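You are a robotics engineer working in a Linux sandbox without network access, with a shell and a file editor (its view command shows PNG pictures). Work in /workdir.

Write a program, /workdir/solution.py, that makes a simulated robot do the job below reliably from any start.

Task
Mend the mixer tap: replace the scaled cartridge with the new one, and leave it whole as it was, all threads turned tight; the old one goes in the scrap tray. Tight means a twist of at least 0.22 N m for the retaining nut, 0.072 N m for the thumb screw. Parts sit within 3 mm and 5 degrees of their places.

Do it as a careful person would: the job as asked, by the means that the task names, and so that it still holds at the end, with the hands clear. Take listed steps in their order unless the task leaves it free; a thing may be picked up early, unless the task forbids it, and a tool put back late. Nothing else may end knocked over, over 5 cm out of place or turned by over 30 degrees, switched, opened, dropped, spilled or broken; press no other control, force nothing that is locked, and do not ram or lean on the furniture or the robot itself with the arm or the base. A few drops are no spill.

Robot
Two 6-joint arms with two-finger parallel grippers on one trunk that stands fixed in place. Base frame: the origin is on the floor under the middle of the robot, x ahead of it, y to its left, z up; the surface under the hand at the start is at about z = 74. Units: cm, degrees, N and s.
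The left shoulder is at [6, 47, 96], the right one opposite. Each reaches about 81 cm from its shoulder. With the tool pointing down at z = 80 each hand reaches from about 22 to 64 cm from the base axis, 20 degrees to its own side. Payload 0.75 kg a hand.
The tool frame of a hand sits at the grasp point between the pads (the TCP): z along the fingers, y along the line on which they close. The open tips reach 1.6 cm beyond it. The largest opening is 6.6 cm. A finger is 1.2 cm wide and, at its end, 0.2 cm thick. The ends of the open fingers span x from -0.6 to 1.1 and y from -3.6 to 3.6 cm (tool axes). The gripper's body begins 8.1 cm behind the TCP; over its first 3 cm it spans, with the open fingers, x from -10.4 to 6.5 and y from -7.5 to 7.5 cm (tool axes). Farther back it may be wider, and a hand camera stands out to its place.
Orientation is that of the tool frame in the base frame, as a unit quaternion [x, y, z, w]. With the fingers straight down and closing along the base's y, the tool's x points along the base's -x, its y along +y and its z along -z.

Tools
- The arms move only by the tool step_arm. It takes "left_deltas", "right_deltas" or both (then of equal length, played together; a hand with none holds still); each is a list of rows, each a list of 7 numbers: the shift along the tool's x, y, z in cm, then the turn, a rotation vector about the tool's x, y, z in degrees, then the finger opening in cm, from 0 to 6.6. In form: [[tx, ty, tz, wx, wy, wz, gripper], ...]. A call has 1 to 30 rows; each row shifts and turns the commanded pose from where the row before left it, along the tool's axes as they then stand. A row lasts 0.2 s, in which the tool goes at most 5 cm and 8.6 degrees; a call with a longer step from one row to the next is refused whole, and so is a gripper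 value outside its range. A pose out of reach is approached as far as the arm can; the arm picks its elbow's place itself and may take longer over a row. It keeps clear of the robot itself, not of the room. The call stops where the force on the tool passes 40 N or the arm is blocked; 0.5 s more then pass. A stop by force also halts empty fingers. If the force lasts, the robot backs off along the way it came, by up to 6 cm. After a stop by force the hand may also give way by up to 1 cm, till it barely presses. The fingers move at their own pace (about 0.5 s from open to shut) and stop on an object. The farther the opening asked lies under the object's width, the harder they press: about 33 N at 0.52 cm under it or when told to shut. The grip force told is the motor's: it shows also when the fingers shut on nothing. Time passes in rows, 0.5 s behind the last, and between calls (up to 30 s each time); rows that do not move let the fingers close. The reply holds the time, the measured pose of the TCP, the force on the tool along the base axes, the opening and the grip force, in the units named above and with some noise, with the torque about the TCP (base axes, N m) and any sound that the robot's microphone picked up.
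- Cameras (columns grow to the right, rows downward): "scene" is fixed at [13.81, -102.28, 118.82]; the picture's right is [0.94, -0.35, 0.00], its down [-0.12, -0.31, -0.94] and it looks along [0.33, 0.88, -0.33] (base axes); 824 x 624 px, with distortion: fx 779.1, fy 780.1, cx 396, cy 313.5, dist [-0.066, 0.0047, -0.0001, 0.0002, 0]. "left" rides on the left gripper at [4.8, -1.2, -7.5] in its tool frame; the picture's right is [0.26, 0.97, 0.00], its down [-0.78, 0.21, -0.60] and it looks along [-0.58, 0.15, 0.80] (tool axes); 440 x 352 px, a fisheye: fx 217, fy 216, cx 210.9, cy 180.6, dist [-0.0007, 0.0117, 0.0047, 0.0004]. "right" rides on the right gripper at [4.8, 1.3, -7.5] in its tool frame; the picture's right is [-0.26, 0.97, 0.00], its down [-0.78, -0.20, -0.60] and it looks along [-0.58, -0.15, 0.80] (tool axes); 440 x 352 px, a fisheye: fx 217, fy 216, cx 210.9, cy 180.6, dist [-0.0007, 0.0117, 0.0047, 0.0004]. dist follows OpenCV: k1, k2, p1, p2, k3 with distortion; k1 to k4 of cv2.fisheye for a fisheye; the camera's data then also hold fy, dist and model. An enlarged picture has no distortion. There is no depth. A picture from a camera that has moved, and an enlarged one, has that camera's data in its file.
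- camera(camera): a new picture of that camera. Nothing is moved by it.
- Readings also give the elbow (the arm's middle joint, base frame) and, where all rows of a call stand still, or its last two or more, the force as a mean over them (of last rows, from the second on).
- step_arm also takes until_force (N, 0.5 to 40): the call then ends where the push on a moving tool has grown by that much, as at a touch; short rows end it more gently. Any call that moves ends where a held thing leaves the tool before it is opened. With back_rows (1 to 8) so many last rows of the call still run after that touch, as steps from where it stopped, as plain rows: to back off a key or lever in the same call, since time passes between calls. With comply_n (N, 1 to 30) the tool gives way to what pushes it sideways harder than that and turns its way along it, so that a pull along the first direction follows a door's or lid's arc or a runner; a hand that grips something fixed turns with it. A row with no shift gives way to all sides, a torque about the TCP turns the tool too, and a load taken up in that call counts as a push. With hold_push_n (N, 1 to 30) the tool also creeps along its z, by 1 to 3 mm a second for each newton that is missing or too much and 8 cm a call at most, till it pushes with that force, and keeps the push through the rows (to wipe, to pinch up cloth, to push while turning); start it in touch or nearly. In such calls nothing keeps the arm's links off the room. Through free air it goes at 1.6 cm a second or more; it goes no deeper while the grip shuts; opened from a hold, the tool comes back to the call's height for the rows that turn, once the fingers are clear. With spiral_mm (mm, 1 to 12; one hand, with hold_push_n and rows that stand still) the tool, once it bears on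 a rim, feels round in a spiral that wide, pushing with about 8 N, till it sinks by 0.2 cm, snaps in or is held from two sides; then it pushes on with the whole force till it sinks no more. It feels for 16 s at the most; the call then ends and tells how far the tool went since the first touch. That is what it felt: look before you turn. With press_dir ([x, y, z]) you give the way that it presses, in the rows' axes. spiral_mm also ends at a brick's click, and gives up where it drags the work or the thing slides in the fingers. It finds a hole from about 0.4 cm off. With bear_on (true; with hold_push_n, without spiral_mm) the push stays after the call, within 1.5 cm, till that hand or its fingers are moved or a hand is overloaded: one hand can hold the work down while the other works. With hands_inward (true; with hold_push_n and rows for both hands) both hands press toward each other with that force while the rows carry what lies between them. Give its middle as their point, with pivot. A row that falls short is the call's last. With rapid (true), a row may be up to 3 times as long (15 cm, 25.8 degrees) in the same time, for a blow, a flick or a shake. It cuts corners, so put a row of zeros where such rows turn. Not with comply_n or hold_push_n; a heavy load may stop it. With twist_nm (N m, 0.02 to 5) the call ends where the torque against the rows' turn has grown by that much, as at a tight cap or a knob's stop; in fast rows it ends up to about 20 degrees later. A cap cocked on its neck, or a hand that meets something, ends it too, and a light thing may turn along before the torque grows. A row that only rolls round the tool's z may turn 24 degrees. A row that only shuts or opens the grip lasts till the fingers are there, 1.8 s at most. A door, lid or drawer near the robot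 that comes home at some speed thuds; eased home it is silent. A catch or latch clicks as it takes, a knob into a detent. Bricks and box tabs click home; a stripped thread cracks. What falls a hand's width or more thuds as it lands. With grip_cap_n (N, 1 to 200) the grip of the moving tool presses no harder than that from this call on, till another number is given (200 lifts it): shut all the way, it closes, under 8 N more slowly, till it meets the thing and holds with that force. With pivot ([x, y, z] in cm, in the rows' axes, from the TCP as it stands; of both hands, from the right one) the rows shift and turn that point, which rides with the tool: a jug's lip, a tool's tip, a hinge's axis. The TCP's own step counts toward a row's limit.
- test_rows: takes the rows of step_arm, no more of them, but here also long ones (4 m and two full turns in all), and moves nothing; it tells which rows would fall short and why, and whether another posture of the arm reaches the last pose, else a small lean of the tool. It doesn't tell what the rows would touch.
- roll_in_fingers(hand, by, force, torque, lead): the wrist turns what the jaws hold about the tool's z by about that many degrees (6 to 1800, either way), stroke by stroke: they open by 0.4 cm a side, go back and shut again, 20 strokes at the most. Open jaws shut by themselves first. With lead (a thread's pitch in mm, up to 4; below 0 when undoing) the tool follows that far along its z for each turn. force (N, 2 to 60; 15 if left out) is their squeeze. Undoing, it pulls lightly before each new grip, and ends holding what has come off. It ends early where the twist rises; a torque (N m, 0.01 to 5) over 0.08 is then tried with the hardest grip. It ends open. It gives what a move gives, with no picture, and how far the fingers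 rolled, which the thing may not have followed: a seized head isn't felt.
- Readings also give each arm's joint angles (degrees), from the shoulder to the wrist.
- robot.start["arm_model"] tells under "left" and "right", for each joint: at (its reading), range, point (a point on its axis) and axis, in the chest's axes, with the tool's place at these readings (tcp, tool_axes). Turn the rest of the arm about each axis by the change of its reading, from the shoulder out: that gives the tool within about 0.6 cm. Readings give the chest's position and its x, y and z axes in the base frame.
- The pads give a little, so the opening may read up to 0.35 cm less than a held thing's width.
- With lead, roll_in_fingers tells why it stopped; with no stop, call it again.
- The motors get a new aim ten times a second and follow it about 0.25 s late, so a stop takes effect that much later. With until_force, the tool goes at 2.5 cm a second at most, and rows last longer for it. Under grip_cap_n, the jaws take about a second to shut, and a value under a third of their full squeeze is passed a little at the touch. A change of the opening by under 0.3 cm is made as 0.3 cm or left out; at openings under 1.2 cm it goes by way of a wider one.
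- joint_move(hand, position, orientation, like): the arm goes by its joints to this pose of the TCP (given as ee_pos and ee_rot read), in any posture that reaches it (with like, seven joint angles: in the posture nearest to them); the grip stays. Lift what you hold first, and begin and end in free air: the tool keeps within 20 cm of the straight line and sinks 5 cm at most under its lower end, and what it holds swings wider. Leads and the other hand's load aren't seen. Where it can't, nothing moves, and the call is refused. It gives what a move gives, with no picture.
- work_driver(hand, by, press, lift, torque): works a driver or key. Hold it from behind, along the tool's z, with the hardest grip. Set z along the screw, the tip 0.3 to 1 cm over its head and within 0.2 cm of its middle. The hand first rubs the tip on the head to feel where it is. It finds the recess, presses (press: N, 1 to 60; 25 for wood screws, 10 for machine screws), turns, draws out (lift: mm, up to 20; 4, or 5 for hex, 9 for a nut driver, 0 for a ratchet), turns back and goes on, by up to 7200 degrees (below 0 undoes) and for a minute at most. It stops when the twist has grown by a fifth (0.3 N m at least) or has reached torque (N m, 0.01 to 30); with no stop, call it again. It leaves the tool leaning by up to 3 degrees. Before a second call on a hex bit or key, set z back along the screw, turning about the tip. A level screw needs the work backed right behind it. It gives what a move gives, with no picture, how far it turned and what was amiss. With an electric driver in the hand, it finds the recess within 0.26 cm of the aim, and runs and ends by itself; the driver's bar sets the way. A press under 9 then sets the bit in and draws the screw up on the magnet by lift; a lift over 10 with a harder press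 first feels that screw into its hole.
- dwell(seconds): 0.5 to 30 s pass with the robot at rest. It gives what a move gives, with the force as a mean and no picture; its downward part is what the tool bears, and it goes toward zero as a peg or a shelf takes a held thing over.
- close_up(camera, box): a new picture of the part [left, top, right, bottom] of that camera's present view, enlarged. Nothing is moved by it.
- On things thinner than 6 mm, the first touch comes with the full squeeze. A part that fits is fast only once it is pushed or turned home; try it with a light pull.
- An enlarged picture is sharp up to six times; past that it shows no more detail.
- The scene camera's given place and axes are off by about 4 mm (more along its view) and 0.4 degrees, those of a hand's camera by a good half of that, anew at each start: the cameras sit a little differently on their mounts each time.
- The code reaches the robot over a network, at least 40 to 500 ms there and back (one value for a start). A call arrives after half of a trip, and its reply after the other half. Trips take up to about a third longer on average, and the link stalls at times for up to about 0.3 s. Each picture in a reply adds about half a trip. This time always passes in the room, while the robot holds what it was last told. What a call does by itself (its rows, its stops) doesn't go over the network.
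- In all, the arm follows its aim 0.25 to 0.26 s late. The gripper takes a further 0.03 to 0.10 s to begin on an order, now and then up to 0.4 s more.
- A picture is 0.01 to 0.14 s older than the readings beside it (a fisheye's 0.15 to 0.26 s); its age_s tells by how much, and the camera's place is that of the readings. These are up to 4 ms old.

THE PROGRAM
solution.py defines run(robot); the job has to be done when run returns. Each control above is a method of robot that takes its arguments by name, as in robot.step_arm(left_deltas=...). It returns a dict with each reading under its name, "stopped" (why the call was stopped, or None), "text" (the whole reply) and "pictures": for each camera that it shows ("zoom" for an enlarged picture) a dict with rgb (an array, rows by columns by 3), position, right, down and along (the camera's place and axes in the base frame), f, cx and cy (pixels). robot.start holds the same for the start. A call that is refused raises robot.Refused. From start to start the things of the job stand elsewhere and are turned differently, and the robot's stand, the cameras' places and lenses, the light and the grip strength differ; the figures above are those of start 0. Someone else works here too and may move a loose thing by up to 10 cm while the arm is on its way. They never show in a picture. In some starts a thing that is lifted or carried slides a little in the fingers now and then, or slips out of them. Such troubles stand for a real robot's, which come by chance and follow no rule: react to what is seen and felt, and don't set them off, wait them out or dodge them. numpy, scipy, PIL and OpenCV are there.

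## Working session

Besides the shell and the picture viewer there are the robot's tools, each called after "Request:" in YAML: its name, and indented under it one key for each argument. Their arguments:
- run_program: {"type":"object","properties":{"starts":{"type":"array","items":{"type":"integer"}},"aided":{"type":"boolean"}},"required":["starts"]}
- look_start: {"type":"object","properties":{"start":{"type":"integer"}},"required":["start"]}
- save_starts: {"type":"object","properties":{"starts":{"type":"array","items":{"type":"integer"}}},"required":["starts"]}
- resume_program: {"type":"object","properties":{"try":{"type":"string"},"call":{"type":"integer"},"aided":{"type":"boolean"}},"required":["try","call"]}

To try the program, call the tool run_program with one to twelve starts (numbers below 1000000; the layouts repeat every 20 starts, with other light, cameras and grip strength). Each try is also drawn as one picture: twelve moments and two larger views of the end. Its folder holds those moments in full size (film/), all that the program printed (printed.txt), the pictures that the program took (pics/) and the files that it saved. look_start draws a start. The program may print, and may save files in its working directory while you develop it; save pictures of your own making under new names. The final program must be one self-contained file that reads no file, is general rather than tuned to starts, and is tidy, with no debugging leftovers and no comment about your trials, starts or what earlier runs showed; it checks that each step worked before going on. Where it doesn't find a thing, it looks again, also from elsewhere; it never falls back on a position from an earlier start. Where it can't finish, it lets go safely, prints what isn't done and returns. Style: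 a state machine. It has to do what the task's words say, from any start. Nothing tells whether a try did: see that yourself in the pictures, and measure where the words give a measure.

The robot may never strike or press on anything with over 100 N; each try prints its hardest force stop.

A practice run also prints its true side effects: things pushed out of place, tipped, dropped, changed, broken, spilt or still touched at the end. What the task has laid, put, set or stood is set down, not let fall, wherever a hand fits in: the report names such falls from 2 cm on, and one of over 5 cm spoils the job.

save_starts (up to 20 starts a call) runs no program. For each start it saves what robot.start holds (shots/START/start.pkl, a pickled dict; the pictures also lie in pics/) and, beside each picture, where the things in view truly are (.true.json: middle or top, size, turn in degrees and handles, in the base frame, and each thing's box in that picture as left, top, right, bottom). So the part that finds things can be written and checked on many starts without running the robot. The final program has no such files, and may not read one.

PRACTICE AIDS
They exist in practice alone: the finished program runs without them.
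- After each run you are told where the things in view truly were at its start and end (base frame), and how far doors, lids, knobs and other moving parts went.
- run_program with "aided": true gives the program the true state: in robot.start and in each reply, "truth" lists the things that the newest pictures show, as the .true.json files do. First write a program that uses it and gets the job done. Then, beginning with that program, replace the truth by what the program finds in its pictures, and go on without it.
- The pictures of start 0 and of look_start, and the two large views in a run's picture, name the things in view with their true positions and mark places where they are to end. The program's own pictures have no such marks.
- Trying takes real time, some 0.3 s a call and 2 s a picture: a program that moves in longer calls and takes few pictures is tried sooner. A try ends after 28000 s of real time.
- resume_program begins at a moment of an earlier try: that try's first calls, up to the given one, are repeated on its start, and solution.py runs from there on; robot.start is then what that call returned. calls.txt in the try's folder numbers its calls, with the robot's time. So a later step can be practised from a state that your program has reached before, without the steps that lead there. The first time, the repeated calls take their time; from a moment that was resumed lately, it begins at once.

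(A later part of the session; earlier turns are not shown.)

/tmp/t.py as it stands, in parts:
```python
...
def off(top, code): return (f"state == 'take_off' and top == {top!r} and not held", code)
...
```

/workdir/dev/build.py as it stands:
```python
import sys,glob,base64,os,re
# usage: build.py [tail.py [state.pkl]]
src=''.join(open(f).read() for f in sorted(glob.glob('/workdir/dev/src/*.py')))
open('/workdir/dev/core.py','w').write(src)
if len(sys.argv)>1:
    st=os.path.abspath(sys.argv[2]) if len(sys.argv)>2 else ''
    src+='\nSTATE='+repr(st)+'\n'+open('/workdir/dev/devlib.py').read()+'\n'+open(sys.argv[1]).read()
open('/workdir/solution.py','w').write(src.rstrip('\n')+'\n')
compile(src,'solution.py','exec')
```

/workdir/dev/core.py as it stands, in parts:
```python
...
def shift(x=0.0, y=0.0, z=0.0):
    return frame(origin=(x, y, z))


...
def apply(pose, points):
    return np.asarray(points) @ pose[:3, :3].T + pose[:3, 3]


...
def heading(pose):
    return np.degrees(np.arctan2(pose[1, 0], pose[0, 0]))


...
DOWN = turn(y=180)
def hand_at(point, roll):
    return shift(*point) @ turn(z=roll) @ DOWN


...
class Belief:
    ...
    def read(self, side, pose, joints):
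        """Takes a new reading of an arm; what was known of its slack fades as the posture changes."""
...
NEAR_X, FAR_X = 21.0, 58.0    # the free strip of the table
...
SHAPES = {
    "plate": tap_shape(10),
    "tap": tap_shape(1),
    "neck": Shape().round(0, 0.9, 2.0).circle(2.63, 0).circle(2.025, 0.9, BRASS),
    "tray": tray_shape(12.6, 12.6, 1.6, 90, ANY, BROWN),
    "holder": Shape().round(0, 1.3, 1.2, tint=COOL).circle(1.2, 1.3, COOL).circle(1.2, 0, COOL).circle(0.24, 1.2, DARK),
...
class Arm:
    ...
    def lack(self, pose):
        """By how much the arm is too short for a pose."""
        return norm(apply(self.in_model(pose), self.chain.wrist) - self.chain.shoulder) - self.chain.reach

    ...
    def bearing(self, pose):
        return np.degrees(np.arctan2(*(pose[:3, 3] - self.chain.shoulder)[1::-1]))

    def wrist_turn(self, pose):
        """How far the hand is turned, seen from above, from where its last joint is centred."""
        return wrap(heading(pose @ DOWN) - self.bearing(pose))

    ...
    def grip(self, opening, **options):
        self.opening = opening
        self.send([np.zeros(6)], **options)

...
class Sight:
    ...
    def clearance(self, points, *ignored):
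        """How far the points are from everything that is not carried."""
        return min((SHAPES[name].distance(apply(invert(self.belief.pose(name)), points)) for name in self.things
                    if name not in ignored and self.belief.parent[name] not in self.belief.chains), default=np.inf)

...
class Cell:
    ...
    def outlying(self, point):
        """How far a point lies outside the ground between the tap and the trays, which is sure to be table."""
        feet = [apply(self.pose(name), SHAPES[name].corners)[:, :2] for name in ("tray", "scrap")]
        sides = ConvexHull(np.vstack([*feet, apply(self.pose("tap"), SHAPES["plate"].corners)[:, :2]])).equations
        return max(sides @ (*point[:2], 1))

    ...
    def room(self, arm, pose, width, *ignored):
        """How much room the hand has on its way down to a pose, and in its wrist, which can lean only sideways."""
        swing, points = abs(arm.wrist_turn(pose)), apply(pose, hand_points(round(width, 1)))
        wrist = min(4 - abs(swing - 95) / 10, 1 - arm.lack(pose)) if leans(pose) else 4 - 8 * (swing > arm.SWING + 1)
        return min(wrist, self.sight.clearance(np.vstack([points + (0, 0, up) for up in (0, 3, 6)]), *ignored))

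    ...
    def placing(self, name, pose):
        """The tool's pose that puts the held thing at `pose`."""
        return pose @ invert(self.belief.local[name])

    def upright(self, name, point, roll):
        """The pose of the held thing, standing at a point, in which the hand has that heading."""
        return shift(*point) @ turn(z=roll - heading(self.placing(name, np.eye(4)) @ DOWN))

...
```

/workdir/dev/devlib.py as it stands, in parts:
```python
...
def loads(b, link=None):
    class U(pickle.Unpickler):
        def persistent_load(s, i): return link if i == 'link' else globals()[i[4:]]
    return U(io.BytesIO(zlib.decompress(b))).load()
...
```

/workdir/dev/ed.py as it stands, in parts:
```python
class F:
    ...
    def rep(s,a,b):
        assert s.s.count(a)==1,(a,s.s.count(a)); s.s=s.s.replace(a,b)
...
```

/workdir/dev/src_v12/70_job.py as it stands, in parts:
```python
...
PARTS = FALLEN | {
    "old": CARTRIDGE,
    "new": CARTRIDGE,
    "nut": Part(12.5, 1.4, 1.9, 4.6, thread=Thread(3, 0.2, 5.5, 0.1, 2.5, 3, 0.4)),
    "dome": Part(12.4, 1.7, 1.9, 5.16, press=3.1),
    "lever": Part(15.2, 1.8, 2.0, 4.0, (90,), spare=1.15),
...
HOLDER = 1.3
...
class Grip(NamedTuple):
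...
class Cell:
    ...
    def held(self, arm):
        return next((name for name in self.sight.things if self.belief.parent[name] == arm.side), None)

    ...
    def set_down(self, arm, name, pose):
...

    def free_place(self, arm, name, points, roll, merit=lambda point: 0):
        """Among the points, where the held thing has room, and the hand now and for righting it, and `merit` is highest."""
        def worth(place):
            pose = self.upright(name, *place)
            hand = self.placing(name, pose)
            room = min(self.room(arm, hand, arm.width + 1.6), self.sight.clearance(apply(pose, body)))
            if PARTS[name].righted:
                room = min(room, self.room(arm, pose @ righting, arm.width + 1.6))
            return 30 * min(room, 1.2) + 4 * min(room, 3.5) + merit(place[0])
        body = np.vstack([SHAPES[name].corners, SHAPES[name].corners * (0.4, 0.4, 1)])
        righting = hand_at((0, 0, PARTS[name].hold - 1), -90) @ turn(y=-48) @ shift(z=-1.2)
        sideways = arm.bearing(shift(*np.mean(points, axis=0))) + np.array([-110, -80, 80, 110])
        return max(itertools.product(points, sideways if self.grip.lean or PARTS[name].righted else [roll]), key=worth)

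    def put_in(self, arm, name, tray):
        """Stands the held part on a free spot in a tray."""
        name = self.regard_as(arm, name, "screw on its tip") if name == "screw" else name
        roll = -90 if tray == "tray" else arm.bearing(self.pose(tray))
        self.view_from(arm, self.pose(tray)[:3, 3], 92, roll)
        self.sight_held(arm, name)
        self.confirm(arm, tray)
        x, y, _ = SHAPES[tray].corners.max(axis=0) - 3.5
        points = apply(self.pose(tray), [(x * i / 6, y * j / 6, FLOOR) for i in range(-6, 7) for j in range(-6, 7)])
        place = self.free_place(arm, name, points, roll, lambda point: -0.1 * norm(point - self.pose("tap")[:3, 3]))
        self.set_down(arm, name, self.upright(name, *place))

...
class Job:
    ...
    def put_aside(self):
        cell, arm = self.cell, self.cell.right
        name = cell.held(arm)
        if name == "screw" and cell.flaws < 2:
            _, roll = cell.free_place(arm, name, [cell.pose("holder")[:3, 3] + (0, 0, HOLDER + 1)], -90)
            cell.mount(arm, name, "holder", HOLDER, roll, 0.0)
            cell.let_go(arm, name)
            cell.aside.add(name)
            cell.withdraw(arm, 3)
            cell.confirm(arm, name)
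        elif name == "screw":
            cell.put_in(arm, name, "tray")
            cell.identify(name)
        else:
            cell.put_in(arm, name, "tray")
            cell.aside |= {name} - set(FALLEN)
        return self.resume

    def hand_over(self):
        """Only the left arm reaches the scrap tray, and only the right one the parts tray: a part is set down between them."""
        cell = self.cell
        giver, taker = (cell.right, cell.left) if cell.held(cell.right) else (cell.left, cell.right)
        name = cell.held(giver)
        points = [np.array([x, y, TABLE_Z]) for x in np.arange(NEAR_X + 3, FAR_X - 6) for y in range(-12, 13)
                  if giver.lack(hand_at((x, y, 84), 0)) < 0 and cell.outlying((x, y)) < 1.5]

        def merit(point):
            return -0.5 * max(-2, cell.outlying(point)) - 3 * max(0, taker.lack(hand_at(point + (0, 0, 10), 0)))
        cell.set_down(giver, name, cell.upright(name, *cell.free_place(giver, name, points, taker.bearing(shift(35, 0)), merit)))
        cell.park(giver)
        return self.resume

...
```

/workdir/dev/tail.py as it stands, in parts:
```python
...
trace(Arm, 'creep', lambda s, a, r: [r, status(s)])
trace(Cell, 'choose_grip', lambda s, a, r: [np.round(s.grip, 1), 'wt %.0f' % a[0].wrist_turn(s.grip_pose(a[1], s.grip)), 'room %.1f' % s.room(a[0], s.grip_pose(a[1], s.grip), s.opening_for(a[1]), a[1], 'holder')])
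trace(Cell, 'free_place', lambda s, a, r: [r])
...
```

```bash
cd /workdir/dev; python3 build.py >/dev/null; cat > /tmp/h.py <<'E'
exec(open('/workdir/dev/off.py').read())
n,tr,J,name=loads(open('/workdir/runs/034_start83/state_699_hand_over.bin','rb').read())
c=J.cell
print(c.pose('tap')[:3,3],heading(c.pose('tap')))
for x in (27,30,33,36,39,42):
    print(x,' '.join('%5.1f/%5.1f/%4.1f'%(c.right.lack(hand_at((x,y,84),0)),c.left.lack(hand_at((x,y,84),0)),c.outlying((x,y))) for y in range(-9,13,3)))
for x in (27,30,33,36,39,42):
    out=[]
    for y in range(-9,13,3):
        pose=c.upright('cover',np.array([x,y,74.]),58.3); hand=c.placing('cover',pose)
        out.append('%5.1f/%5.1f'%(c.room(c.left,hand,3.8),c.sight.clearance(apply(pose,SHAPES['cover'].corners))))
    print(x,*out)
print(NEAR_X,FAR_X,c.right.chain.reach)
E
python3 /tmp/h.py; sed -n 71,90p ../runs/034_start82/log.txt | cut -c1-180; sed -n 23,42p ../runs/034_start82/calls_log.txt | cut -c1-230
```

```text
[ 42.32 -14.32  74.03] -158.72733189643102
27 -14.7/  0.6/ 5.4 -12.1/ -2.2/ 5.7  -9.5/ -4.9/ 6.0  -6.8/ -7.6/ 6.3  -4.0/-10.3/ 6.6  -1.3/-12.9/ 7.0   1.5/-15.5/ 7.3   4.3/-18.1/ 7.6
30 -13.2/  1.7/ 2.4 -10.7/ -1.0/ 2.7  -8.1/ -3.7/ 3.0  -5.5/ -6.3/ 3.3  -2.8/ -8.9/ 3.7  -0.1/-11.5/ 4.0   2.6/-14.0/ 4.3   5.3/-16.4/ 4.6
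33 -11.5/  3.0/-0.6  -9.1/  0.3/-0.3  -6.6/ -2.3/ 0.0  -4.1/ -4.9/ 0.4  -1.5/ -7.4/ 0.7   1.2/ -9.9/ 1.0   3.8/-12.3/ 1.3   6.5/-14.6/ 1.6
36  -9.8/  4.4/-3.6  -7.4/  1.8/-3.3  -5.0/ -0.8/-2.9  -2.5/ -3.3/-2.6   0.0/ -5.7/-2.3   2.6/ -8.1/-2.0   5.2/-10.5/-1.7   7.8/-12.7/-1.4
39  -7.9/  5.9/-6.6  -5.6/  3.3/-6.2  -3.2/  0.8/-5.9  -0.8/ -1.6/-5.6   1.6/ -4.0/-5.3   4.1/ -6.3/-5.0   6.7/ -8.6/-4.7   9.2/-10.7/-4.3
42  -5.9/  7.4/-9.5  -3.7/  5.0/-9.2  -1.4/  2.6/-8.9   0.9/  0.2/-8.6   3.3/ -2.1/-8.3   5.7/ -4.4/-8.0   8.2/ -6.5/-7.6  10.7/ -8.6/-7.3
27   1.1/  3.3   1.1/  4.0   1.3/  4.0   2.4/  4.0   3.5/  4.0   4.0/  4.0   4.0/  4.0   4.0/  4.0
30  -0.3/  1.1  -0.4/  3.6  -0.1/  4.0   1.1/  4.0   2.3/  4.0   3.4/  4.0   4.0/  4.0   4.0/  4.0
33  -0.5/  0.0  -1.2/  2.5  -0.6/  4.0  -0.6/  4.0  -0.4/  4.0   0.7/  4.0   3.5/  4.0   3.5/  4.0
36  -1.7/  0.0  -1.6/  1.5  -1.1/  4.0  -1.5/  4.0  -0.7/  4.0  -0.4/  4.0   2.4/  4.0   1.9/  3.4
39  -2.1/  0.0  -1.6/  0.4  -1.7/  3.2  -0.9/  4.0  -0.8/  4.0   0.9/  3.5   0.6/  2.1   0.1/  0.8
42  -1.9/  0.0  -2.2/  0.0  -1.6/  2.1  -1.1/  4.0  -0.3/  3.6   1.7/  1.3   0.4/ -0.1  -0.1/ -0.1
21.0 58.0 59.18326142701411
[22 55s] == STATE take_off ['old', 'nut', 'dome', 'lever', 'screw', 'cover'] 138 MB 21:15:15
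[22 55s] approach right cover -6.03
[22 55s]   choose_grip right cover -6.03 -> [-6.  0.  0.] wt -59 room 0.3
[24 65s]    fit tap OK n 155 share 0.99 sur 1.3 [-0.04  0.01  0.12  0.01  0.18  0.03]
[24 65s]    fit cover OK n 50 share 0.84 sur 1.1 [-0.   -0.02 -0.02  0.25  0.   -0.  ]
[24 65s]    fit lever OK n 111 share 0.69 sur 1.8 [ 0.02  0.04 -0.03 -0.29  0.13 -0.01]
[25 65s]    fit cover OK n 57 share 0.74 sur 1.5 [-0.01 -0.02  0.03  0.44 -0.1  -0.  ]
[25 65s]    truth cover [39.6, 0.0, 92.2] [91.5, 92.9] yaw -95.0 tilt 0 | belief [40.55 -0.7  91.46] yaw -96 tilt 0.2
[25 65s]   choose_grip right cover -6.03 -> [-6.  0.  0.] wt -59 room 0.3
[28 71s]   settle 1.6 -> True [-0.07  0.03 -0.05 -2.98 -1.69 -0.42] elbow 35
[29 72s]   ** right p[40.38 -0.74 93.3 ] F[1.4 1.9 0.6] Tz 0.02 q6 57.5 w 2.23 28.5  heard: pop
[29 72s]   close_on right cover -> p[40.38 -0.74 93.3 ] F[1.4 1.9 0.6] Tz 0.02 q6 57.5 w 2.23 28.5  heard: pop
[30 73s]   ** right p[40.4  -0.77 93.34] F[ 5.7  7.  -1.3] Tz 0.02 q6 57.5 w 2.23 29.5  heard: snap
[38 82s]   ** right p[40.49 -0.91 94.26] F[ 9.2 11.6  2.7] Tz -0.01 q6 -14.4 w 2.23 29.6  heard: pop
[38 82s]   creep 0.5 15 -> True p[40.49 -0.91 94.26] F[ 9.2 11.6  2.7] Tz -0.01 q6 -14.4 w 2.23 29.6  heard: pop
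[40 84s]    fit cover OK n 44 share 0.84 0.76 sur 1.9 [ 0.01 -0.01 -0.07  0.11  0.68 -0.19]
[40 84s]    truth cover [39.7, 0.1, 95.0] [94.2, 95.8] yaw -25.0 tilt 3 | belief [40.64 -0.5  94.31] yaw -25 tilt 5.9
[40 84s]   lift right cover 1.6 -> [-0.11 -0.03  1.88] [-0.02  0.04 -1.  ]
[40 84s] == STATE resume ['old', 'nut', 'dome', 'lever', 'screw'] 138 MB 21:15:48
[40 84s] == STATE put_aside ['old', 'nut', 'dome', 'lever', 'screw'] 138 MB 21:15:48
23 65.3 step_arm {'right_deltas': (15, [-3.71, 35.95, 3.75, -3.97, -3.46, 19.62], 3.9)} -> [39.39, -0.35, 97.26] [-5.7, -8.2, -2.6] [0.11, -0.04, 0.01] 3.91 0.1 
24 65.3 close_up {'camera': 'right', 'box': [105, 16, 271, 176]} -> 
25 65.3 close_up {'camera': 'right', 'box': [155, 82, 250, 176]} -> 
26 68.7 step_arm {'right_deltas': (6, [-0.31, -0.47, 3.67, 2.3, 2.56, 0.5], 3.9)} -> [39.87, -0.58, 94.0] [1.1, 2.4, 2.3] [-0.18, 0.08, -0.03] 3.91 0.1 
27 69.8 step_arm {'right_deltas': (2, [0.42, 0.03, 0.54, 0.66, 0.44, -0.36], 3.9)} -> [39.71, -0.59, 93.42] [0.4, 1.0, 1.9] [-0.01, 0.08, 0.0] 3.91 0.0 
28 71.0 step_arm {'right_deltas': (2, [0.06, 0.14, -1.3, -1.08, -0.68, -0.13], 3.9)} -> [39.57, -0.52, 93.47] [7.5, 10.1, 2.0] [-0.09, 0.14, 0.03] 3.91 0.0 
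29 72.1 step_arm {'right_deltas': (1, [0.0, 0.0, 0.0, 0.0, 0.0, 0.0], 0.0)} -> [39.52, -0.51, 93.47] [1.4, 1.9, 0.6] [0.0, 0.06, 0.02] 2.23 28.5 ['heard: pop']
30 73.2 step_arm {'right_deltas': (2, [-0.01, 0.01, -0.35, -0.27, -0.17, 0.0], 0.0)} -> [39.54, -0.54, 93.51] [5.7, 7.0, -1.3] [-0.2, 0.06, 0.02] 2.23 29.5 ['heard: snap']
31 74.3 step_arm {'right_deltas': (2, [-0.01, 0.01, -0.35, -0.27, -0.17, 0.0], 0.0)} -> [39.53, -0.53, 93.46] [11.5, 15.1, 1.0] [-0.23, 0.19, 0.05] 2.23 29.7 
32 75.4 step_arm {'right_deltas': (2, [-0.01, 0.02, -0.37, -0.29, -0.22, -12.04], 0.0)} -> [39.52, -0.55, 93.46] [8.4, 11.1, -5.4] [0.06, 0.12, -0.06] 2.23 29.2 
33 76.5 step_arm {'right_deltas': (2, [-0.01, 0.01, -0.35, -0.22, -0.24, -12.0], 0.0)} -> [39.53, -0.61, 93.48] [7.6, 10.9, -7.0] [0.17, 0.01, -0.06] 2.23 29.4 
34 77.8 step_arm {'right_deltas': (2, [-0.01, -0.0, -0.19, -0.09, -0.16, -11.99], 0.0)} -> [39.53, -0.64, 93.48] [10.3, 12.8, -8.5] [0.02, 0.03, -0.04] 2.23 29.3 
35 78.9 step_arm {'right_deltas': (2, [-0.01, -0.0, -0.2, -0.06, -0.19, -11.99], 0.0)} -> [39.49, -0.67, 93.56] [8.4, 11.5, -11.6] [-0.22, 0.09, -0.04] 2.23 28.9 
36 80.0 step_arm {'right_deltas': (2, [-0.01, 0.0, -0.35, -0.04, -0.32, -12.0], 0.0)} -> [39.56, -0.65, 93.51] [15.1, 19.0, -7.9] [-0.1, 0.31, -0.03] 2.23 29.3 
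37 81.2 step_arm {'right_deltas': (2, [-0.01, 0.0, -0.35, 0.03, -0.32, -12.0], 0.0)} -> [39.51, -0.75, 93.57] [0.9, 1.4, -18.0] [0.19, -0.14, -0.06] 2.23 29.3 
38 82.1 step_arm {'right_deltas': (1, [0.09, 0.01, 1.5, 0.0, 0.0, 0.0], 0.0)} -> [39.63, -0.67, 94.41] [9.2, 11.6, 2.7] [-0.2, 0.14, -0.01] 2.23 29.6 ['heard: pop']
39 83.9 step_arm {'right_deltas': (5, [-0.09, 0.01, -0.85, -0.14, 0.57, -0.07], 0.0)} -> [39.63, -0.6, 96.21] [-7.7, -9.8, -2.5] [0.14, -0.12, -0.02] 2.23 29.2 
40 83.9 close_up {'camera': 'right', 'box': [151, 95, 276, 221]} -> 
41 91.5 step_arm {'right_deltas': (28, [-5.31, -26.13, 3.55, 6.71, 6.7, 157.45], 0.0)} -> [42.1, -37.97, 91.98] [0.9, 0.0, 3.6] [-0.09, 0.2, 0.02] 2.23 29.2 
42 91.5 close_up {'camera': 'right', 'box': [150, 94, 276, 221]} -> <string>:34: DeprecationWarning: Pickle, copy, and deepcopy support will be removed from itertools in Python 3.14.
```

```bash
cd /workdir/runs; ls */state_*_hand_over.bin | awk -F/ '{print $1}' | sort -u | tr '\n' ' '; grep "truth \(nut\|screw\|dome\|lever\|old\)" 034_start82/log.txt | cut -c1-150; ls -t /tmp/*.py | head
```

```text
016_start0 016_start4 019_start1 019_start10 019_start11 019_start13 019_start14 019_start3 019_start5 019_start6 019_start7 019_start8 019_start9 020_start25 026_start0 026_start10 026_start13 026_start14 026_start15 026_start16 026_start17 026_start18 026_start19 026_start2 026_start22 026_start4 031_start61 031_start62 031_start63 031_start66 031_start69 031_start71 031_start72 031_start73 031_start74 031_start75 031_start76 031_start77 033_start84 033_start85 033_start87 034_start82 034_start83 034_start93 034_start94 [58 116s]    truth screw [39.7, -0.2, 91.5] [90.5, 92.4] yaw -97.0 tilt 0 | belief [40.68 -0.86 91.52] yaw -97 tilt 0.0
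[60 119s]    truth screw [39.7, -0.2, 91.5] [90.5, 92.4] yaw -97.0 tilt 0 | belief [40.68 -0.84 91.52] yaw -97 tilt 0.1
[121 211s]    truth screw [40.1, -0.5, 94.9] [93.9, 96.0] yaw 80.0 tilt 7 | belief [40.9  -1.11 94.93] yaw -99 tilt 3.6
[124 224s]    truth screw [52.7, -34.3, 79.4] [78.3, 80.4] yaw 136.0 tilt 5 | belief [ 53.02 -35.12  79.37] yaw -42 tilt 2.6
[128 228s]    truth screw [52.6, -31.1, 77.8] [76.8, 78.8] yaw 137.0 tilt 3 | belief [ 53.01 -31.86  77.87] yaw -42 tilt 0.6
[145 247s]    truth screw [52.9, -31.2, 75.6] [74.7, 76.6] yaw 137.0 tilt 0 | belief [ 53.35 -31.89  75.79] yaw -42 tilt 1.4
[148 253s]    truth lever [37.0, -0.2, 90.5] [88.8, 92.3] yaw -102.0 tilt 3 | belief [41.13 -1.58 89.18] yaw -102 tilt 0.4
[150 256s]    truth lever [37.0, -0.2, 90.5] [88.8, 92.3] yaw -102.0 tilt 3 | belief [41.16 -1.57 89.18] yaw -102 tilt 0.4
[160 269s]    truth lever [37.1, -0.1, 93.9] [92.0, 95.8] yaw -102.0 tilt 4 | belief [41.32 -1.45 92.58] yaw -104 tilt 2.2
[162 274s]    truth lever [42.3, -34.5, 91.5] [90.0, 93.0] yaw 180.0 tilt 1 | belief [ 42.65 -38.56  89.95] yaw 179 tilt 3.0
[165 278s]    truth lever [45.4, -34.7, 78.2] [76.4, 79.9] yaw -180.0 tilt 3 | belief [ 45.7  -38.91  76.78] yaw 180 tilt 0.2
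[174 290s]    truth lever [45.5, -34.9, 75.9] [74.4, 77.3] yaw 180.0 tilt 0 | belief [ 45.81 -39.1   74.39] yaw 179 tilt 0.0
[177 296s]    truth dome [40.3, -1.0, 87.8] [86.4, 89.1] yaw -102.0 tilt 0 | belief [41.15 -1.52 86.4 ] yaw -103 tilt 0.1
[188 311s]    truth dome [40.3, -1.0, 91.2] [89.7, 92.7] yaw -90.0 tilt 2 | belief [41.16 -1.49 89.82] yaw -91 tilt 1.8
[190 316s]    truth dome [37.2, -30.8, 91.8] [90.4, 93.2] yaw -180.0 tilt 1 | belief [ 37.74 -31.43  90.49] yaw 180 tilt 0.8
[206 346s]    truth dome [42.2, -37.7, 91.5] [90.1, 92.9] yaw -179.0 tilt 0 | belief [ 42.64 -38.37  90.19] yaw -180 tilt 0.5
[209 351s]    truth dome [36.5, -42.0, 78.1] [76.8, 79.5] yaw -180.0 tilt 1 | belief [ 36.73 -42.63  76.89] yaw 180 tilt 0.1
[218 363s]    truth dome [36.6, -42.1, 75.7] [74.4, 77.1] yaw -179.0 tilt 0 | belief [ 36.88 -42.73  74.4 ] yaw -180 tilt 0.0
[221 369s]    truth nut [40.3, -1.0, 87.3] [86.5, 88.1] yaw -102.0 tilt 0 | belief [41.18 -1.52 86.51] yaw -103 tilt 0.1
[265 438s]    truth nut [40.4, -1.0, 90.8] [89.9, 91.6] yaw 101.0 tilt 2 | belief [41.42 -1.58 89.99] yaw -103 tilt 1.9
[268 451s]    truth nut [42.2, -37.8, 90.9] [90.1, 91.7] yaw 159.0 tilt 1 | belief [ 42.7  -38.43  90.13] yaw -45 tilt 1.0
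[271 456s]    truth nut [36.6, -35.6, 77.4] [76.7, 78.2] yaw 159.0 tilt 0 | belief [ 37.16 -36.26  76.71] yaw -45 tilt 0.2
[280 468s]    truth nut [36.5, -35.8, 75.2] [74.4, 75.9] yaw 158.0 tilt 0 | belief [ 37.1  -36.35  74.4 ] yaw -45 tilt 0.0
[283 474s]    truth old [40.3, -1.0, 87.7] [84.4, 91.0] yaw -102.0 tilt 0 | belief [41.19 -1.51 84.4 ] yaw -103 tilt 0.1
[295 491s]    truth old [40.4, -1.0, 92.3] [88.8, 95.8] yaw -102.0 tilt 4 | belief [41.47 -1.34 89.02] yaw -103 tilt 3.8
[297 498s]    truth old [28.2, -6.4, 80.4] [77.0, 83.7] yaw -148.0 tilt 1 | belief [29.08 -6.75 77.09] yaw -148 tilt 0.9
[308 513s]    truth old [28.5, -6.2, 77.3] [74.0, 80.6] yaw -148.0 tilt 0 | belief [29.33 -6.59 74.  ] yaw -148 tilt 0.0
[326 550s]    truth old [28.4, -6.0, 79.2] [75.9, 82.5] yaw -148.0 tilt 0 | belief [28.76 -6.41 75.91] yaw -148 tilt 0.1
[328 556s]    truth old [39.3, 25.9, 88.7] [85.4, 92.1] yaw -122.0 tilt 2 | belief [39.66 25.31 85.57] yaw -123 tilt 2.3
[331 560s]    truth old [38.8, 24.8, 80.1] [76.8, 83.4] yaw -122.0 tilt 0 | belief [39.19 24.41 76.88] yaw -123 tilt 0.1
[341 572s]    truth old [38.9, 24.8, 77.7] [74.4, 81.0] yaw -122.0 tilt 0 | belief [39.28 24.42 74.4 ] yaw -122 tilt 0.0
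/tmp/h.py
/tmp/t.py
/tmp/r5.py
/tmp/r4.py
/tmp/r3.py
/tmp/r2.py
/tmp/r1.py
/tmp/core_ev.py
/tmp/d61.py
/tmp/raw.py
```

```bash
cd /workdir/runs; sed -n 103,146p 034_start82/log.txt | cut -c1-190; sed -n 60,121p 034_start82/calls_log.txt | cut -c1-210
```

```text
[55 110s] == STATE take_off ['old', 'nut', 'dome', 'lever', 'screw'] 138 MB 21:16:21
[55 110s] approach right screw -100.67
[55 110s]   choose_grip right screw -100.67 -> [-100.7    0.     0. ] wt -154 room 0.3
[57 116s]    fit tap OK n 138 share 0.67 0.98 sur 1.6 [ 0.2   0.16  0.17  0.05  0.04 -1.32]
[57 116s]    fit screw OK n 53 share 0.83 sur 0.8 [ 0.02  0.01  0.03 -0.02  0.    0.  ]
[57 116s]    fit lever OK n 83 share 0.59 sur 2.0 [-0.03 -0.03  0.01  0.24 -0.18 -0.19]
[58 116s]    fit screw OK n 53 share 0.87 sur 1.2 [-0.    0.02  0.06 -0.   -0.1   0.  ]
[58 116s]    truth screw [39.7, -0.2, 91.5] [90.5, 92.4] yaw -97.0 tilt 0 | belief [40.68 -0.86 91.52] yaw -97 tilt 0.0
[58 116s]   choose_grip right screw -100.67 -> [-100.7    0.     0. ] wt -154 room 0.4
[60 119s]    fit screw OK n 53 share 0.89 sur 0.9 [ 0.01  0.01  0.04  0.11 -0.04  0.  ]
[60 119s]    truth screw [39.7, -0.2, 91.5] [90.5, 92.4] yaw -97.0 tilt 0 | belief [40.68 -0.84 91.52] yaw -97 tilt 0.1
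[64 125s]   settle 1.6 -> True [ 0.1   0.01 -0.02 -1.31  3.05  0.37] elbow 35
[65 126s]   close_on right screw -> p[40.65 -0.93 93.28] F[-2.7 -3.   1.1] Tz -0.05 q6 152.4 w 1.4 28.4  
[65 126s] unscrew right screw
[66 130s]   roll -314.38 -> p[40.63 -0.92 93.27] F[-0.7  0.4  2.7] Tz -0.06 q6 -161.6 w 1.43 28.4  
[69 136s]   roll 324.08 -> p[40.68 -0.87 94.48] F[5.9 7.2 0.1] Tz 0.02 q6 161.6 w 2.73 0.1  
[70 136s]    fit tap OK n 135 share 1.00 sur 1.3 [-0.01  0.    0.15 -0.11  0.15  0.  ]
[70 136s]    fit screw OK n 53 share 0.72 sur 0.9 [ 0.01  0.01  0.05 -0.05  0.04  0.  ]
[73 140s]   settle 1.6 -> True [-0.04  0.08 -0.01 -1.09  2.99  0.5 ] elbow 35
[74 141s]   close_on right screw -> p[40.55 -0.86 93.41] F[-7.3 -8.7  0.1] Tz -0.02 q6 162.2 w 1.43 29.4  
[75 145s]   roll -324.21 -> p[40.58 -0.85 93.43] F[ -9.1 -12.6  -0.7] Tz -0.04 q6 -161.6 w 1.43 28.6  
[78 151s]   roll 323.94 -> p[40.52 -1.05 94.31] F[5.8 9.7 0.2] Tz -0.02 q6 161.3 w 2.73 0.1  
[79 151s]    fit tap OK n 137 share 1.00 sur 1.3 [ 0.    0.03  0.14 -0.07  0.14  0.03]
[79 151s]    fit screw OK n 53 share 0.89 sur 0.8 [ 0.01  0.01  0.04 -0.02  0.    0.  ]
[87 161s]   settle 1.6 -> True [ 0.1  -0.03  0.01 -1.    3.04  0.55] elbow 35
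[88 162s]   close_on right screw -> p[40.53 -0.89 93.55] F[6.7 9.5 0.4] Tz -0.01 q6 161.8 w 1.43 29.1  
[89 165s]   roll -323.8 -> p[40.53 -0.86 93.61] F[-4.1 -4.5 -2.1] Tz 0.01 q6 -161.5 w 1.43 29.1  
[92 172s]   roll 323.73 -> p[40.66 -1.13 94.39] F[ 9.  11.4  1.6] Tz -0.01 q6 161.4 w 2.73 0.1  
[93 172s]    fit tap OK n 137 share 1.00 sur 1.1 [-0.04  0.01  0.1  -0.09  0.18 -0.02]
[93 172s]    fit screw OK n 53 share 0.83 sur 1.0 [ 0.02 -0.01  0.04  0.04  0.05 -0.  ]
[99 179s]   settle 1.6 -> True [-0.05 -0.05 -0.04 -1.1   2.94 -0.05] elbow 35
[100 180s]   close_on right screw -> p[40.45 -0.96 93.5 ] F[11.2 14.   1.6] Tz 0.01 q6 161.6 w 1.43 29.0  
[101 184s]   roll -323.58 -> p[40.66 -1.26 93.63] F[ 3.2  2.6 -0.5] Tz -0.02 q6 -161.3 w 1.43 29.1  
[104 189s]   roll 323.78 -> p[40.4  -0.57 95.26] F[ 9.1 12.1  2.4] Tz 0.0 q6 161.4 w 2.73 0.1  
[105 189s]    fit tap OK n 131 share 0.28 1.00 sur 2.0 [ 0.35  0.3   0.12 -0.05  0.08 -2.68]
[105 189s]    fit screw OK n 53 share 0.77 sur 0.3 [ 0.   -0.   -0.02  0.04  0.01  0.  ]
[111 197s]   settle 1.6 -> True [ 0.05 -0.09  0.   -0.83  3.15  0.44] elbow 36
[112 199s]   close_on right screw -> p[40.71 -1.31 93.62] F[10.1 13.   0. ] Tz 0.01 q6 161.0 w 1.43 29.0  
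[113 202s]   roll -322.97 -> p[40.88 -1.7  93.75] F[ 1.6  0.1 -1.9] Tz 0.0 q6 -161.5 w 1.43 29.3  
[119 209s]   creep 0.5 6 -> True p[40.8  -1.43 95.04] F[11.2 13.6  0.7] Tz -0.03 q6 -162.1 w 1.43 28.9  
[121 211s]    fit screw OK n 36 share 0.74 0.81 sur 1.0 [-0.05  0.09  0.21  1.69  2.16 -0.39]
[121 211s]    truth screw [40.1, -0.5, 94.9] [93.9, 96.0] yaw 80.0 tilt 7 | belief [40.9  -1.11 94.93] yaw -99 tilt 3.6
[121 211s]   lift right screw 1.7 -> [0.12 0.01 1.88] [ 0.03 -0.01 -1.  ]
[121 211s] == STATE resume ['old', 'nut', 'dome', 'lever'] 138 MB 21:18:22
60 119.0 close_up {'camera': 'right', 'box': [160, 93, 256, 189]} -> 
61 121.4 step_arm {'right_deltas': (5, [-0.38, -0.34, 3.02, 1.77, -2.9, 0.29], 2.7)} -> [39.72, -0.74, 94.0] [-0.7, 0.3, 2.2] [-0.04, 0.13, 0.0] 2.73 0.1 
62 122.5 step_arm {'right_deltas': (2, [0.03, 0.12, 0.29, 0.05, -0.11, 0.08], 2.7)} -> [39.72, -0.76, 93.37] [-7.8, -10.7, -2.5] [-0.01, 0.07, 0.01] 2.73 0.2 
63 123.7 step_arm {'right_deltas': (2, [0.15, 0.12, -1.49, -0.76, 1.45, 0.03], 2.7)} -> [39.88, -0.65, 93.93] [-4.6, -5.3, -3.9] [0.13, -0.17, -0.01] 2.73 0.0 
64 125.0 step_arm {'right_deltas': (2, [-0.34, -0.21, 1.5, 0.92, -1.76, -0.01], 2.7)} -> [39.86, -0.74, 93.54] [-2.0, -5.4, 0.7] [0.14, -0.17, -0.06] 2.73 0.0 
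65 126.1 step_arm {'right_deltas': (1, [0.0, 0.0, 0.0, 0.0, 0.0, 0.0], 0.0)} -> [39.79, -0.76, 93.47] [-2.7, -3.0, 1.1] [0.01, -0.05, -0.05] 1.4 28.4 
66 129.6 step_arm {'right_deltas': (14, [0.0, 0.0, 0.0, 0.0, 0.0, -314.38], 0.0)} -> [39.77, -0.75, 93.44] [-0.7, 0.4, 2.7] [0.21, -0.06, -0.06] 1.43 28.4 
67 131.2 step_arm {'right_deltas': (1, [0.0, 0.0, 0.0, 0.0, 0.0, 0.0], 2.7)} -> [39.76, -0.87, 93.24] [3.0, 4.1, 2.9] [-0.15, 0.13, -0.02] 2.73 0.4 
68 132.3 step_arm {'right_deltas': (2, [0.25, -0.31, -2.81, 0.96, 2.95, -0.23], 2.7)} -> [39.86, -0.82, 94.38] [6.8, 7.7, -1.2] [-0.08, 0.1, 0.02] 2.73 0.1 
69 135.8 step_arm {'right_deltas': (14, [0.0, 0.0, 0.0, 0.0, 0.0, 324.08], 2.7)} -> [39.82, -0.71, 94.64] [5.9, 7.2, 0.1] [0.06, -0.03, 0.02] 2.73 0.1 
70 135.8 close_up {'camera': 'right', 'box': [116, 18, 298, 203]} -> 
71 137.9 step_arm {'right_deltas': (3, [-0.26, 0.03, 2.21, 0.38, -2.45, 0.06], 2.7)} -> [39.82, -0.86, 93.91] [-8.9, -11.8, -2.7] [0.23, -0.06, 0.03] 2.73 0.1 
72 139.0 step_arm {'right_deltas': (2, [0.09, -0.14, 0.26, 0.05, -0.15, -0.16], 2.7)} -> [39.67, -0.7, 93.74] [-6.2, -8.6, -2.1] [-0.02, 0.13, 0.0] 2.73 0.0 
73 140.1 step_arm {'right_deltas': (2, [-0.07, 0.21, 0.12, 0.03, -0.11, 0.22], 2.7)} -> [39.7, -0.67, 93.61] [-3.1, -5.0, 0.3] [-0.06, 0.15, 0.0] 2.73 0.0 
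74 141.2 step_arm {'right_deltas': (1, [0.0, 0.0, 0.0, 0.0, 0.0, 0.0], 0.0)} -> [39.75, -0.72, 93.61] [-7.3, -8.7, 0.1] [0.06, 0.01, -0.02] 1.43 29.4 
75 144.8 step_arm {'right_deltas': (14, [0.0, 0.0, 0.0, 0.0, 0.0, -324.21], 0.0)} -> [39.77, -0.71, 93.61] [-9.1, -12.6, -0.7] [0.17, -0.08, -0.04] 1.43 28.6 
76 146.3 step_arm {'right_deltas': (1, [0.0, 0.0, 0.0, 0.0, 0.0, 0.0], 2.7)} -> [39.8, -0.69, 93.46] [6.2, 8.2, 2.0] [-0.14, 0.11, 0.02] 2.73 0.2 
77 147.4 step_arm {'right_deltas': (2, [-0.13, 0.04, -2.35, 0.59, 1.81, 0.01], 2.7)} -> [39.73, -0.85, 94.35] [7.1, 9.2, -0.5] [-0.03, -0.03, -0.02] 2.73 0.0 
78 150.9 step_arm {'right_deltas': (14, [0.0, 0.0, 0.0, 0.0, 0.0, 323.94], 2.7)} -> [39.72, -0.9, 94.48] [5.8, 9.7, 0.2] [-0.1, -0.01, -0.02] 2.73 0.1 
79 150.9 close_up {'camera': 'right', 'box': [113, 15, 298, 202]} -> 
80 152.6 step_arm {'right_deltas': (2, [0.18, -0.1, 1.73, 0.41, -1.2, -0.17], 2.7)} -> [39.85, -0.68, 94.24] [-1.8, -3.1, 0.4] [-0.11, 0.09, 0.03] 2.73 0.1 
81 153.8 step_arm {'right_deltas': (2, [-0.29, -0.13, 0.79, 0.39, -1.18, -0.02], 2.7)} -> [39.74, -0.82, 93.5] [0.8, 0.7, 1.9] [-0.11, 0.06, -0.01] 2.73 0.1 
82 155.1 step_arm {'right_deltas': (2, [0.28, 0.02, -1.46, -0.55, 1.68, -0.08], 2.7)} -> [39.77, -0.68, 93.83] [1.0, 1.6, -0.3] [0.1, -0.08, 0.0] 2.73 0.1 
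83 156.2 step_arm {'right_deltas': (2, [-0.26, 0.05, 0.29, 0.2, -0.62, 0.14], 2.7)} -> [39.63, -0.77, 93.59] [5.4, 7.1, -0.2] [0.02, 0.0, 0.03] 2.73 0.0 
84 157.4 step_arm {'right_deltas': (2, [0.15, 0.2, 0.16, -0.07, 0.19, 0.13], 2.7)} -> [39.68, -0.73, 94.0] [-2.9, -2.0, -0.5] [-0.08, 0.06, 0.0] 2.73 0.2 
85 158.5 step_arm {'right_deltas': (2, [-0.07, 0.12, 0.67, 0.2, -0.6, 0.13], 2.7)} -> [39.82, -0.66, 93.92] [0.9, 1.1, 2.0] [-0.11, 0.16, 0.03] 2.73 0.0 
86 159.6 step_arm {'right_deltas': (2, [-0.27, -0.03, 0.35, 0.24, -0.72, 0.07], 2.7)} -> [39.75, -0.89, 93.21] [3.9, 6.1, 4.3] [-0.11, 0.03, -0.01] 2.73 0.1 
87 160.7 step_arm {'right_deltas': (2, [0.36, -0.07, -1.75, -0.66, 2.02, -0.19], 2.7)} -> [39.86, -0.8, 93.7] [-0.8, -1.7, -3.1] [0.14, -0.06, -0.01] 2.73 0.0 
88 161.8 step_arm {'right_deltas': (1, [0.0, 0.0, 0.0, 0.0, 0.0, 0.0], 0.0)} -> [39.76, -0.76, 93.75] [6.7, 9.5, 0.4] [-0.15, -0.05, -0.01] 1.43 29.1 
89 165.3 step_arm {'right_deltas': (14, [0.0, 0.0, 0.0, 0.0, 0.0, -323.8], 0.0)} -> [39.75, -0.73, 93.8] [-4.1, -4.5, -2.1] [0.22, -0.04, 0.01] 1.43 29.1 
90 166.9 step_arm {'right_deltas': (1, [0.0, 0.0, 0.0, 0.0, 0.0, 0.0], 2.7)} -> [39.73, -0.72, 93.93] [-4.8, -8.2, -2.7] [0.12, -0.15, 0.0] 2.73 0.1 
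91 168.0 step_arm {'right_deltas': (2, [-0.07, 0.22, -0.94, 0.18, 0.58, 0.2], 2.7)} -> [39.88, -0.88, 94.36] [6.5, 8.9, -0.3] [0.14, -0.08, -0.03] 2.73 0.1 
92 171.5 step_arm {'right_deltas': (14, [0.0, 0.0, 0.0, 0.0, 0.0, 323.73], 2.7)} -> [39.88, -1.0, 94.57] [9.0, 11.4, 1.6] [-0.17, 0.11, -0.01] 2.73 0.1 
93 171.5 close_up {'camera': 'right', 'box': [113, 16, 298, 202]} -> 
94 173.2 step_arm {'right_deltas': (2, [0.26, -0.32, 1.72, 0.42, -1.19, -0.41], 2.7)} -> [39.85, -0.65, 94.28] [-8.3, -11.0, -3.5] [0.19, -0.11, -0.01] 2.73 0.1 
95 174.3 step_arm {'right_deltas': (2, [-0.33, -0.1, 0.76, 0.4, -1.19, 0.02], 2.7)} -> [39.69, -0.87, 93.62] [2.6, 4.2, 2.9] [-0.15, 0.12, 0.01] 2.73 0.2 
96 175.5 step_arm {'right_deltas': (2, [0.27, 0.05, -0.39, -0.26, 0.78, -0.05], 2.7)} -> [39.84, -0.69, 93.77] [3.0, 4.7, 1.8] [-0.16, 0.12, 0.05] 2.73 0.0 
97 176.6 step_arm {'right_deltas': (2, [-0.15, -0.13, -0.94, -0.16, 0.49, -0.06], 2.7)} -> [39.67, -0.86, 93.4] [11.8, 14.4, 0.4] [-0.11, 0.08, 0.04] 2.73 0.0 
98 177.7 step_arm {'right_deltas': (2, [0.27, 0.12, -0.61, -0.33, 0.98, 0.01], 2.7)} -> [39.8, -0.64, 93.97] [12.3, 14.4, 1.3] [-0.17, 0.11, 0.02] 2.73 0.0 
99 178.8 step_arm {'right_deltas': (2, [-0.32, 0.0, 0.45, 0.28, -0.87, 0.12], 2.7)} -> [39.7, -0.82, 93.72] [10.0, 13.2, 1.8] [-0.08, 0.05, 0.0] 2.73 0.1 
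100 180.0 step_arm {'right_deltas': (1, [0.0, 0.0, 0.0, 0.0, 0.0, 0.0], 0.0)} -> [39.74, -0.86, 93.71] [11.2, 14.0, 1.6] [-0.13, 0.16, 0.01] 1.43 29.0 
101 183.5 step_arm {'right_deltas': (14, [0.0, 0.0, 0.0, 0.0, 0.0, -323.58], 0.0)} -> [39.95, -1.16, 93.83] [3.2, 2.6, -0.5] [0.23, -0.01, -0.02] 1.43 29.1 
102 184.6 step_arm {'right_deltas': (1, [0.0, 0.0, 0.0, 0.0, 0.0, 0.0], 2.7)} -> [39.74, -0.99, 93.85] [5.9, 8.3, 0.8] [-0.18, 0.08, -0.03] 2.73 0.1 
103 185.8 step_arm {'right_deltas': (2, [0.25, -0.37, -1.59, 0.65, 1.95, -0.29], 2.7)} -> [39.7, -0.48, 95.05] [10.3, 13.5, 1.2] [-0.13, 0.07, -0.04] 2.73 0.1 
104 189.3 step_arm {'right_deltas': (14, [0.0, 0.0, 0.0, 0.0, 0.0, 323.78], 2.7)} -> [39.68, -0.49, 95.44] [9.1, 12.1, 2.4] [-0.12, 0.07, 0.0] 2.73 0.1 
105 189.3 close_up {'camera': 'right', 'box': [120, 22, 296, 199]} -> 
106 191.9 step_arm {'right_deltas': (4, [-0.88, 0.59, 3.01, 1.53, -3.23, 0.0], 2.7)} -> [39.93, -1.12, 93.86] [-2.7, -3.9, 0.4] [0.15, -0.15, -0.02] 2.73 0.1 
107 193.0 step_arm {'right_deltas': (2, [0.09, 0.12, -0.13, -0.11, 0.3, 0.07], 2.7)} -> [39.88, -1.21, 93.61] [-6.2, -8.3, -1.6] [-0.01, 0.07, -0.02] 2.73 0.2 
108 194.1 step_arm {'right_deltas': (2, [0.11, 0.14, -0.08, -0.1, 0.3, 0.09], 2.7)} -> [40.1, -1.11, 93.78] [-8.8, -10.3, -2.9] [0.16, -0.07, -0.01] 2.73 0.1 
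109 195.2 step_arm {'right_deltas': (2, [-0.11, -0.18, -0.98, -0.2, 0.57, -0.11], 2.7)} -> [40.03, -1.26, 93.47] [0.9, 1.2, -2.1] [0.14, -0.17, 0.01] 2.73 0.2 
110 196.3 step_arm {'right_deltas': (2, [0.27, -0.05, -0.6, -0.31, 0.9, -0.16], 2.7)} -> [40.13, -1.12, 93.84] [4.0, 7.1, -0.5] [-0.14, 0.13, 0.0] 2.73 0.0 
111 197.4 step_arm {'right_deltas': (2, [-0.19, -0.16, 0.09, 0.16, -0.45, -0.08], 2.7)} -> [40.06, -1.24, 93.82] [7.2, 7.9, -0.4] [0.19, -0.05, 0.02] 2.73 0.0 
112 198.6 step_arm {'right_deltas': (1, [0.0, 0.0, 0.0, 0.0, 0.0, 0.0], 0.0)} -> [40.01, -1.22, 93.83] [10.1, 13.0, 0.0] [-0.19, 0.13, 0.01] 1.43 29.0 
113 202.1 step_arm {'right_deltas': (14, [0.0, 0.0, 0.0, 0.0, 0.0, -322.97], 0.0)} -> [40.17, -1.61, 93.96] [1.6, 0.1, -1.9] [0.11, -0.02, 0.0] 1.43 29.3 
114 203.2 step_arm {'right_deltas': (2, [0.01, 0.01, -0.2, 0.06, 0.19, 0.01], 0.0)} -> [40.14, -1.6, 94.09] [-4.5, -5.0, -4.2] [0.07, -0.11, -0.04] 1.43 29.1 
115 204.3 step_arm {'right_deltas': (2, [0.0, 0.01, -0.19, 0.05, 0.17, 0.01], 0.0)} -> [40.13, -1.57, 94.14] [6.3, 6.3, 0.1] [-0.17, 0.02, -0.02] 1.43 28.9 
116 205.5 step_arm {'right_deltas': (2, [0.01, 0.01, -0.19, 0.05, 0.17, 0.01], 0.0)} -> [40.12, -1.57, 94.16] [3.5, 3.0, -2.6] [-0.08, -0.08, -0.04] 1.43 29.3 
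117 206.6 step_arm {'right_deltas': (2, [0.01, -0.0, -0.37, 0.11, 0.34, 0.0], 0.0)} -> [40.1, -1.57, 94.26] [11.1, 12.6, 1.0] [-0.19, 0.15, 0.02] 1.43 29.0 
118 207.7 step_arm {'right_deltas': (2, [0.01, 0.01, -0.19, 0.06, 0.18, 0.01], 0.0)} -> [40.09, -1.57, 94.31] [1.5, 0.4, -5.5] [0.12, -0.09, -0.03] 1.43 29.2 
119 209.0 step_arm {'right_deltas': (2, [0.01, -0.0, -0.36, 0.11, 0.34, 0.0], 0.0)} -> [40.07, -1.35, 95.23] [11.2, 13.6, 0.7] [-0.14, 0.09, -0.03] 1.43 28.9 
120 210.9 step_arm {'right_deltas': (6, [0.15, -0.11, -1.91, 0.51, 1.55, -0.08], 0.0)} -> [39.98, -1.25, 96.99] [1.6, 0.2, -3.1] [0.14, -0.11, -0.01] 1.43 29.3 
121 210.9 close_up {'camera': 'right', 'box': [150, 91, 272, 214]} -> 
```

```bash
cd /workdir/dev; python3 - <<'E'
from ed import F
with F('src/70_job.py') as f:
    f.rep('''    def free_place(self, arm, name, points, roll, merit=lambda point: 0):
        """Among the points, where the held thing has room, and the hand now and for righting it, and `merit` is highest."""''',
'''    def free_place(self, arm, name, points, rolls, merit=lambda point: 0):
        """The point and heading where the held thing has room, and the hand now and for righting it, and `merit` is highest."""''')
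    f.rep('''            return 30 * min(room, 1.2) + 4 * min(room, 3.5) + merit(place[0])''',
'''            return 30 * min(room, 1.2) + 4 * min(room, 3.5) + merit(place[0]) - 8 * (place[1] != rolls[0])''')
    f.rep("sideways if self.grip.lean or PARTS[name].righted else [roll]), key=worth)","sideways if self.grip.lean or PARTS[name].righted else rolls), key=worth)")
    f.rep("place = self.free_place(arm, name, points, roll, lambda","place = self.free_place(arm, name, points, [roll], lambda")
    f.rep("(0, 0, HOLDER + 1)], -90)","(0, 0, HOLDER + 1)], [-90])")
    f.rep('''                  if giver.lack(hand_at((x, y, 84), 0)) < 0 and cell.outlying((x, y)) < 1.5]
''','''                  if giver.lack(hand_at((x, y, 84), 0)) < 0 and cell.outlying((x, y)) < 1.5]
        rolls = taker.bearing(shift(35, 0)) + np.array([0, -90, 90, 180])
''')
    f.rep('''            return -0.5 * max(-2, cell.outlying(point)) - 3 * max(0, taker.lack(hand_at(point + (0, 0, 10), 0)))
        cell.set_down(giver, name, cell.upright(name, *cell.free_place(giver, name, points, taker.bearing(shift(35, 0)), merit)))''',
'''            lack = taker.lack(hand_at(point + (0, 0, 10), 0))
            return -0.5 * max(-2, cell.outlying(point)) - 3 * max(0, lack) - 100 * (lack > 2)
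        cell.set_down(giver, name, cell.upright(name, *cell.free_place(giver, name, points, rolls, merit)))''')
E
python3 chk.py; python3 build.py; cat > /tmp/h.py <<'E'
exec(open('/workdir/dev/off.py').read())
import warnings; warnings.simplefilter('ignore')
seen=set()
for f in ['/workdir/runs/034_start83/state_699_hand_over.bin']+sorted(glob.glob('/workdir/runs/03*/state_*_hand_over.bin'),reverse=True)+sorted(glob.glob('/workdir/runs/026*/state_*_hand_over.bin')):
    lay=int(f.split('start')[1].split('/')[0])%20
    try: n,tr,J,name=loads(open(f,'rb').read())
    except Exception as e: print(f,e); continue
    c=J.cell; key=(lay,c.held(c.left))
    if key in seen: continue
    seen.add(key); c.__dict__.setdefault('grip',Grip(0))
    giver,taker=(c.right,c.left) if c.held(c.right) else (c.left,c.right)
    def sd(arm,name,pose):
        hand=c.placing(name,pose); p=pose[:3,3]
        print(lay,name,p[:2],'roll %.0f wt %.0f'%(heading(hand@DOWN),arm.wrist_turn(hand)),'room %.1f'%c.room(arm,hand,arm.width+1.6),'lack %.1f %.1f'%(giver.lack(hand_at(p+(0,0,10),0)),taker.lack(hand_at(p+(0,0,10),0))),'out %.1f'%c.outlying(p),'%.1fs'%(time.time()-t0))
    c.set_down=sd; c.park=lambda a:None; t0=time.time()
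    try: J.hand_over()
    except Exception as e: print(f,repr(e))
E
python3 /tmp/h.py
```

```text
long lines []
3 cover [33.  5.] roll 148 wt -154 room 1.5 lack -9.1 0.3 out 0.9 9.4s
14 old [25. -8.] roll -58 wt -122 room 3.6 lack -15.4 -0.4 out -0.3 14.6s
13 old [27. -8.] roll -58 wt -120 room 2.6 lack -14.2 0.2 out 1.3 12.3s
3 old [34.  3.] roll -58 wt -119 room 3.8 lack -1.1 -6.8 out -0.6 10.0s
2 old [29. -7.] roll -58 wt -119 room 2.1 lack -12.3 0.0 out 0.9 11.3s
7 old [31.  4.] roll -58 wt -122 room 4.0 lack -2.0 -8.8 out -2.8 12.1s
5 old [30.  3.] roll -58 wt -123 room 3.7 lack -3.2 -8.4 out -2.0 12.8s
4 old [30.  4.] roll -58 wt -123 room 3.8 lack -1.7 -9.3 out -3.0 13.2s
17 old [33.  1.] roll -58 wt -119 room 3.7 lack -3.6 -5.3 out -2.3 10.8s
16 old [28.  1.] roll -58 wt -124 room 3.5 lack -5.3 -7.6 out -2.9 12.9s
15 old on its side [30.  1.] roll -58 wt -121 room 3.8 lack -4.8 -6.7 out -2.5 12.2s
12 old [30.  2.] roll -58 wt -122 room 4.0 lack -4.2 -7.6 out -2.8 14.6s
11 old on its side [30. -1.] roll -58 wt -120 room 4.0 lack -7.2 -5.0 out -2.8 12.5s
9 old [31.  3.] roll -58 wt -122 room 3.9 lack -2.9 -8.0 out -2.4 15.3s
6 old [29.  7.] roll -58 wt -125 room 3.5 lack -0.2 -12.4 out -1.7 15.7s
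1 old [27. -4.] roll -58 wt -122 room 3.3 lack -10.2 -3.5 out 1.4 13.8s
0 old [32.  3.] roll -58 wt -121 room 3.5 lack -1.8 -7.5 out 0.1 11.1s
10 old [29.  7.] roll -58 wt -125 room 1.9 lack -0.1 -12.3 out 0.6 14.0s
18 old [31. -1.] roll -58 wt -120 room 3.7 lack -5.9 -4.5 out -2.2 13.2s
19 old [29.  3.] roll -58 wt -124 room 3.8 lack -3.5 -8.9 out -2.4 17.1s
```

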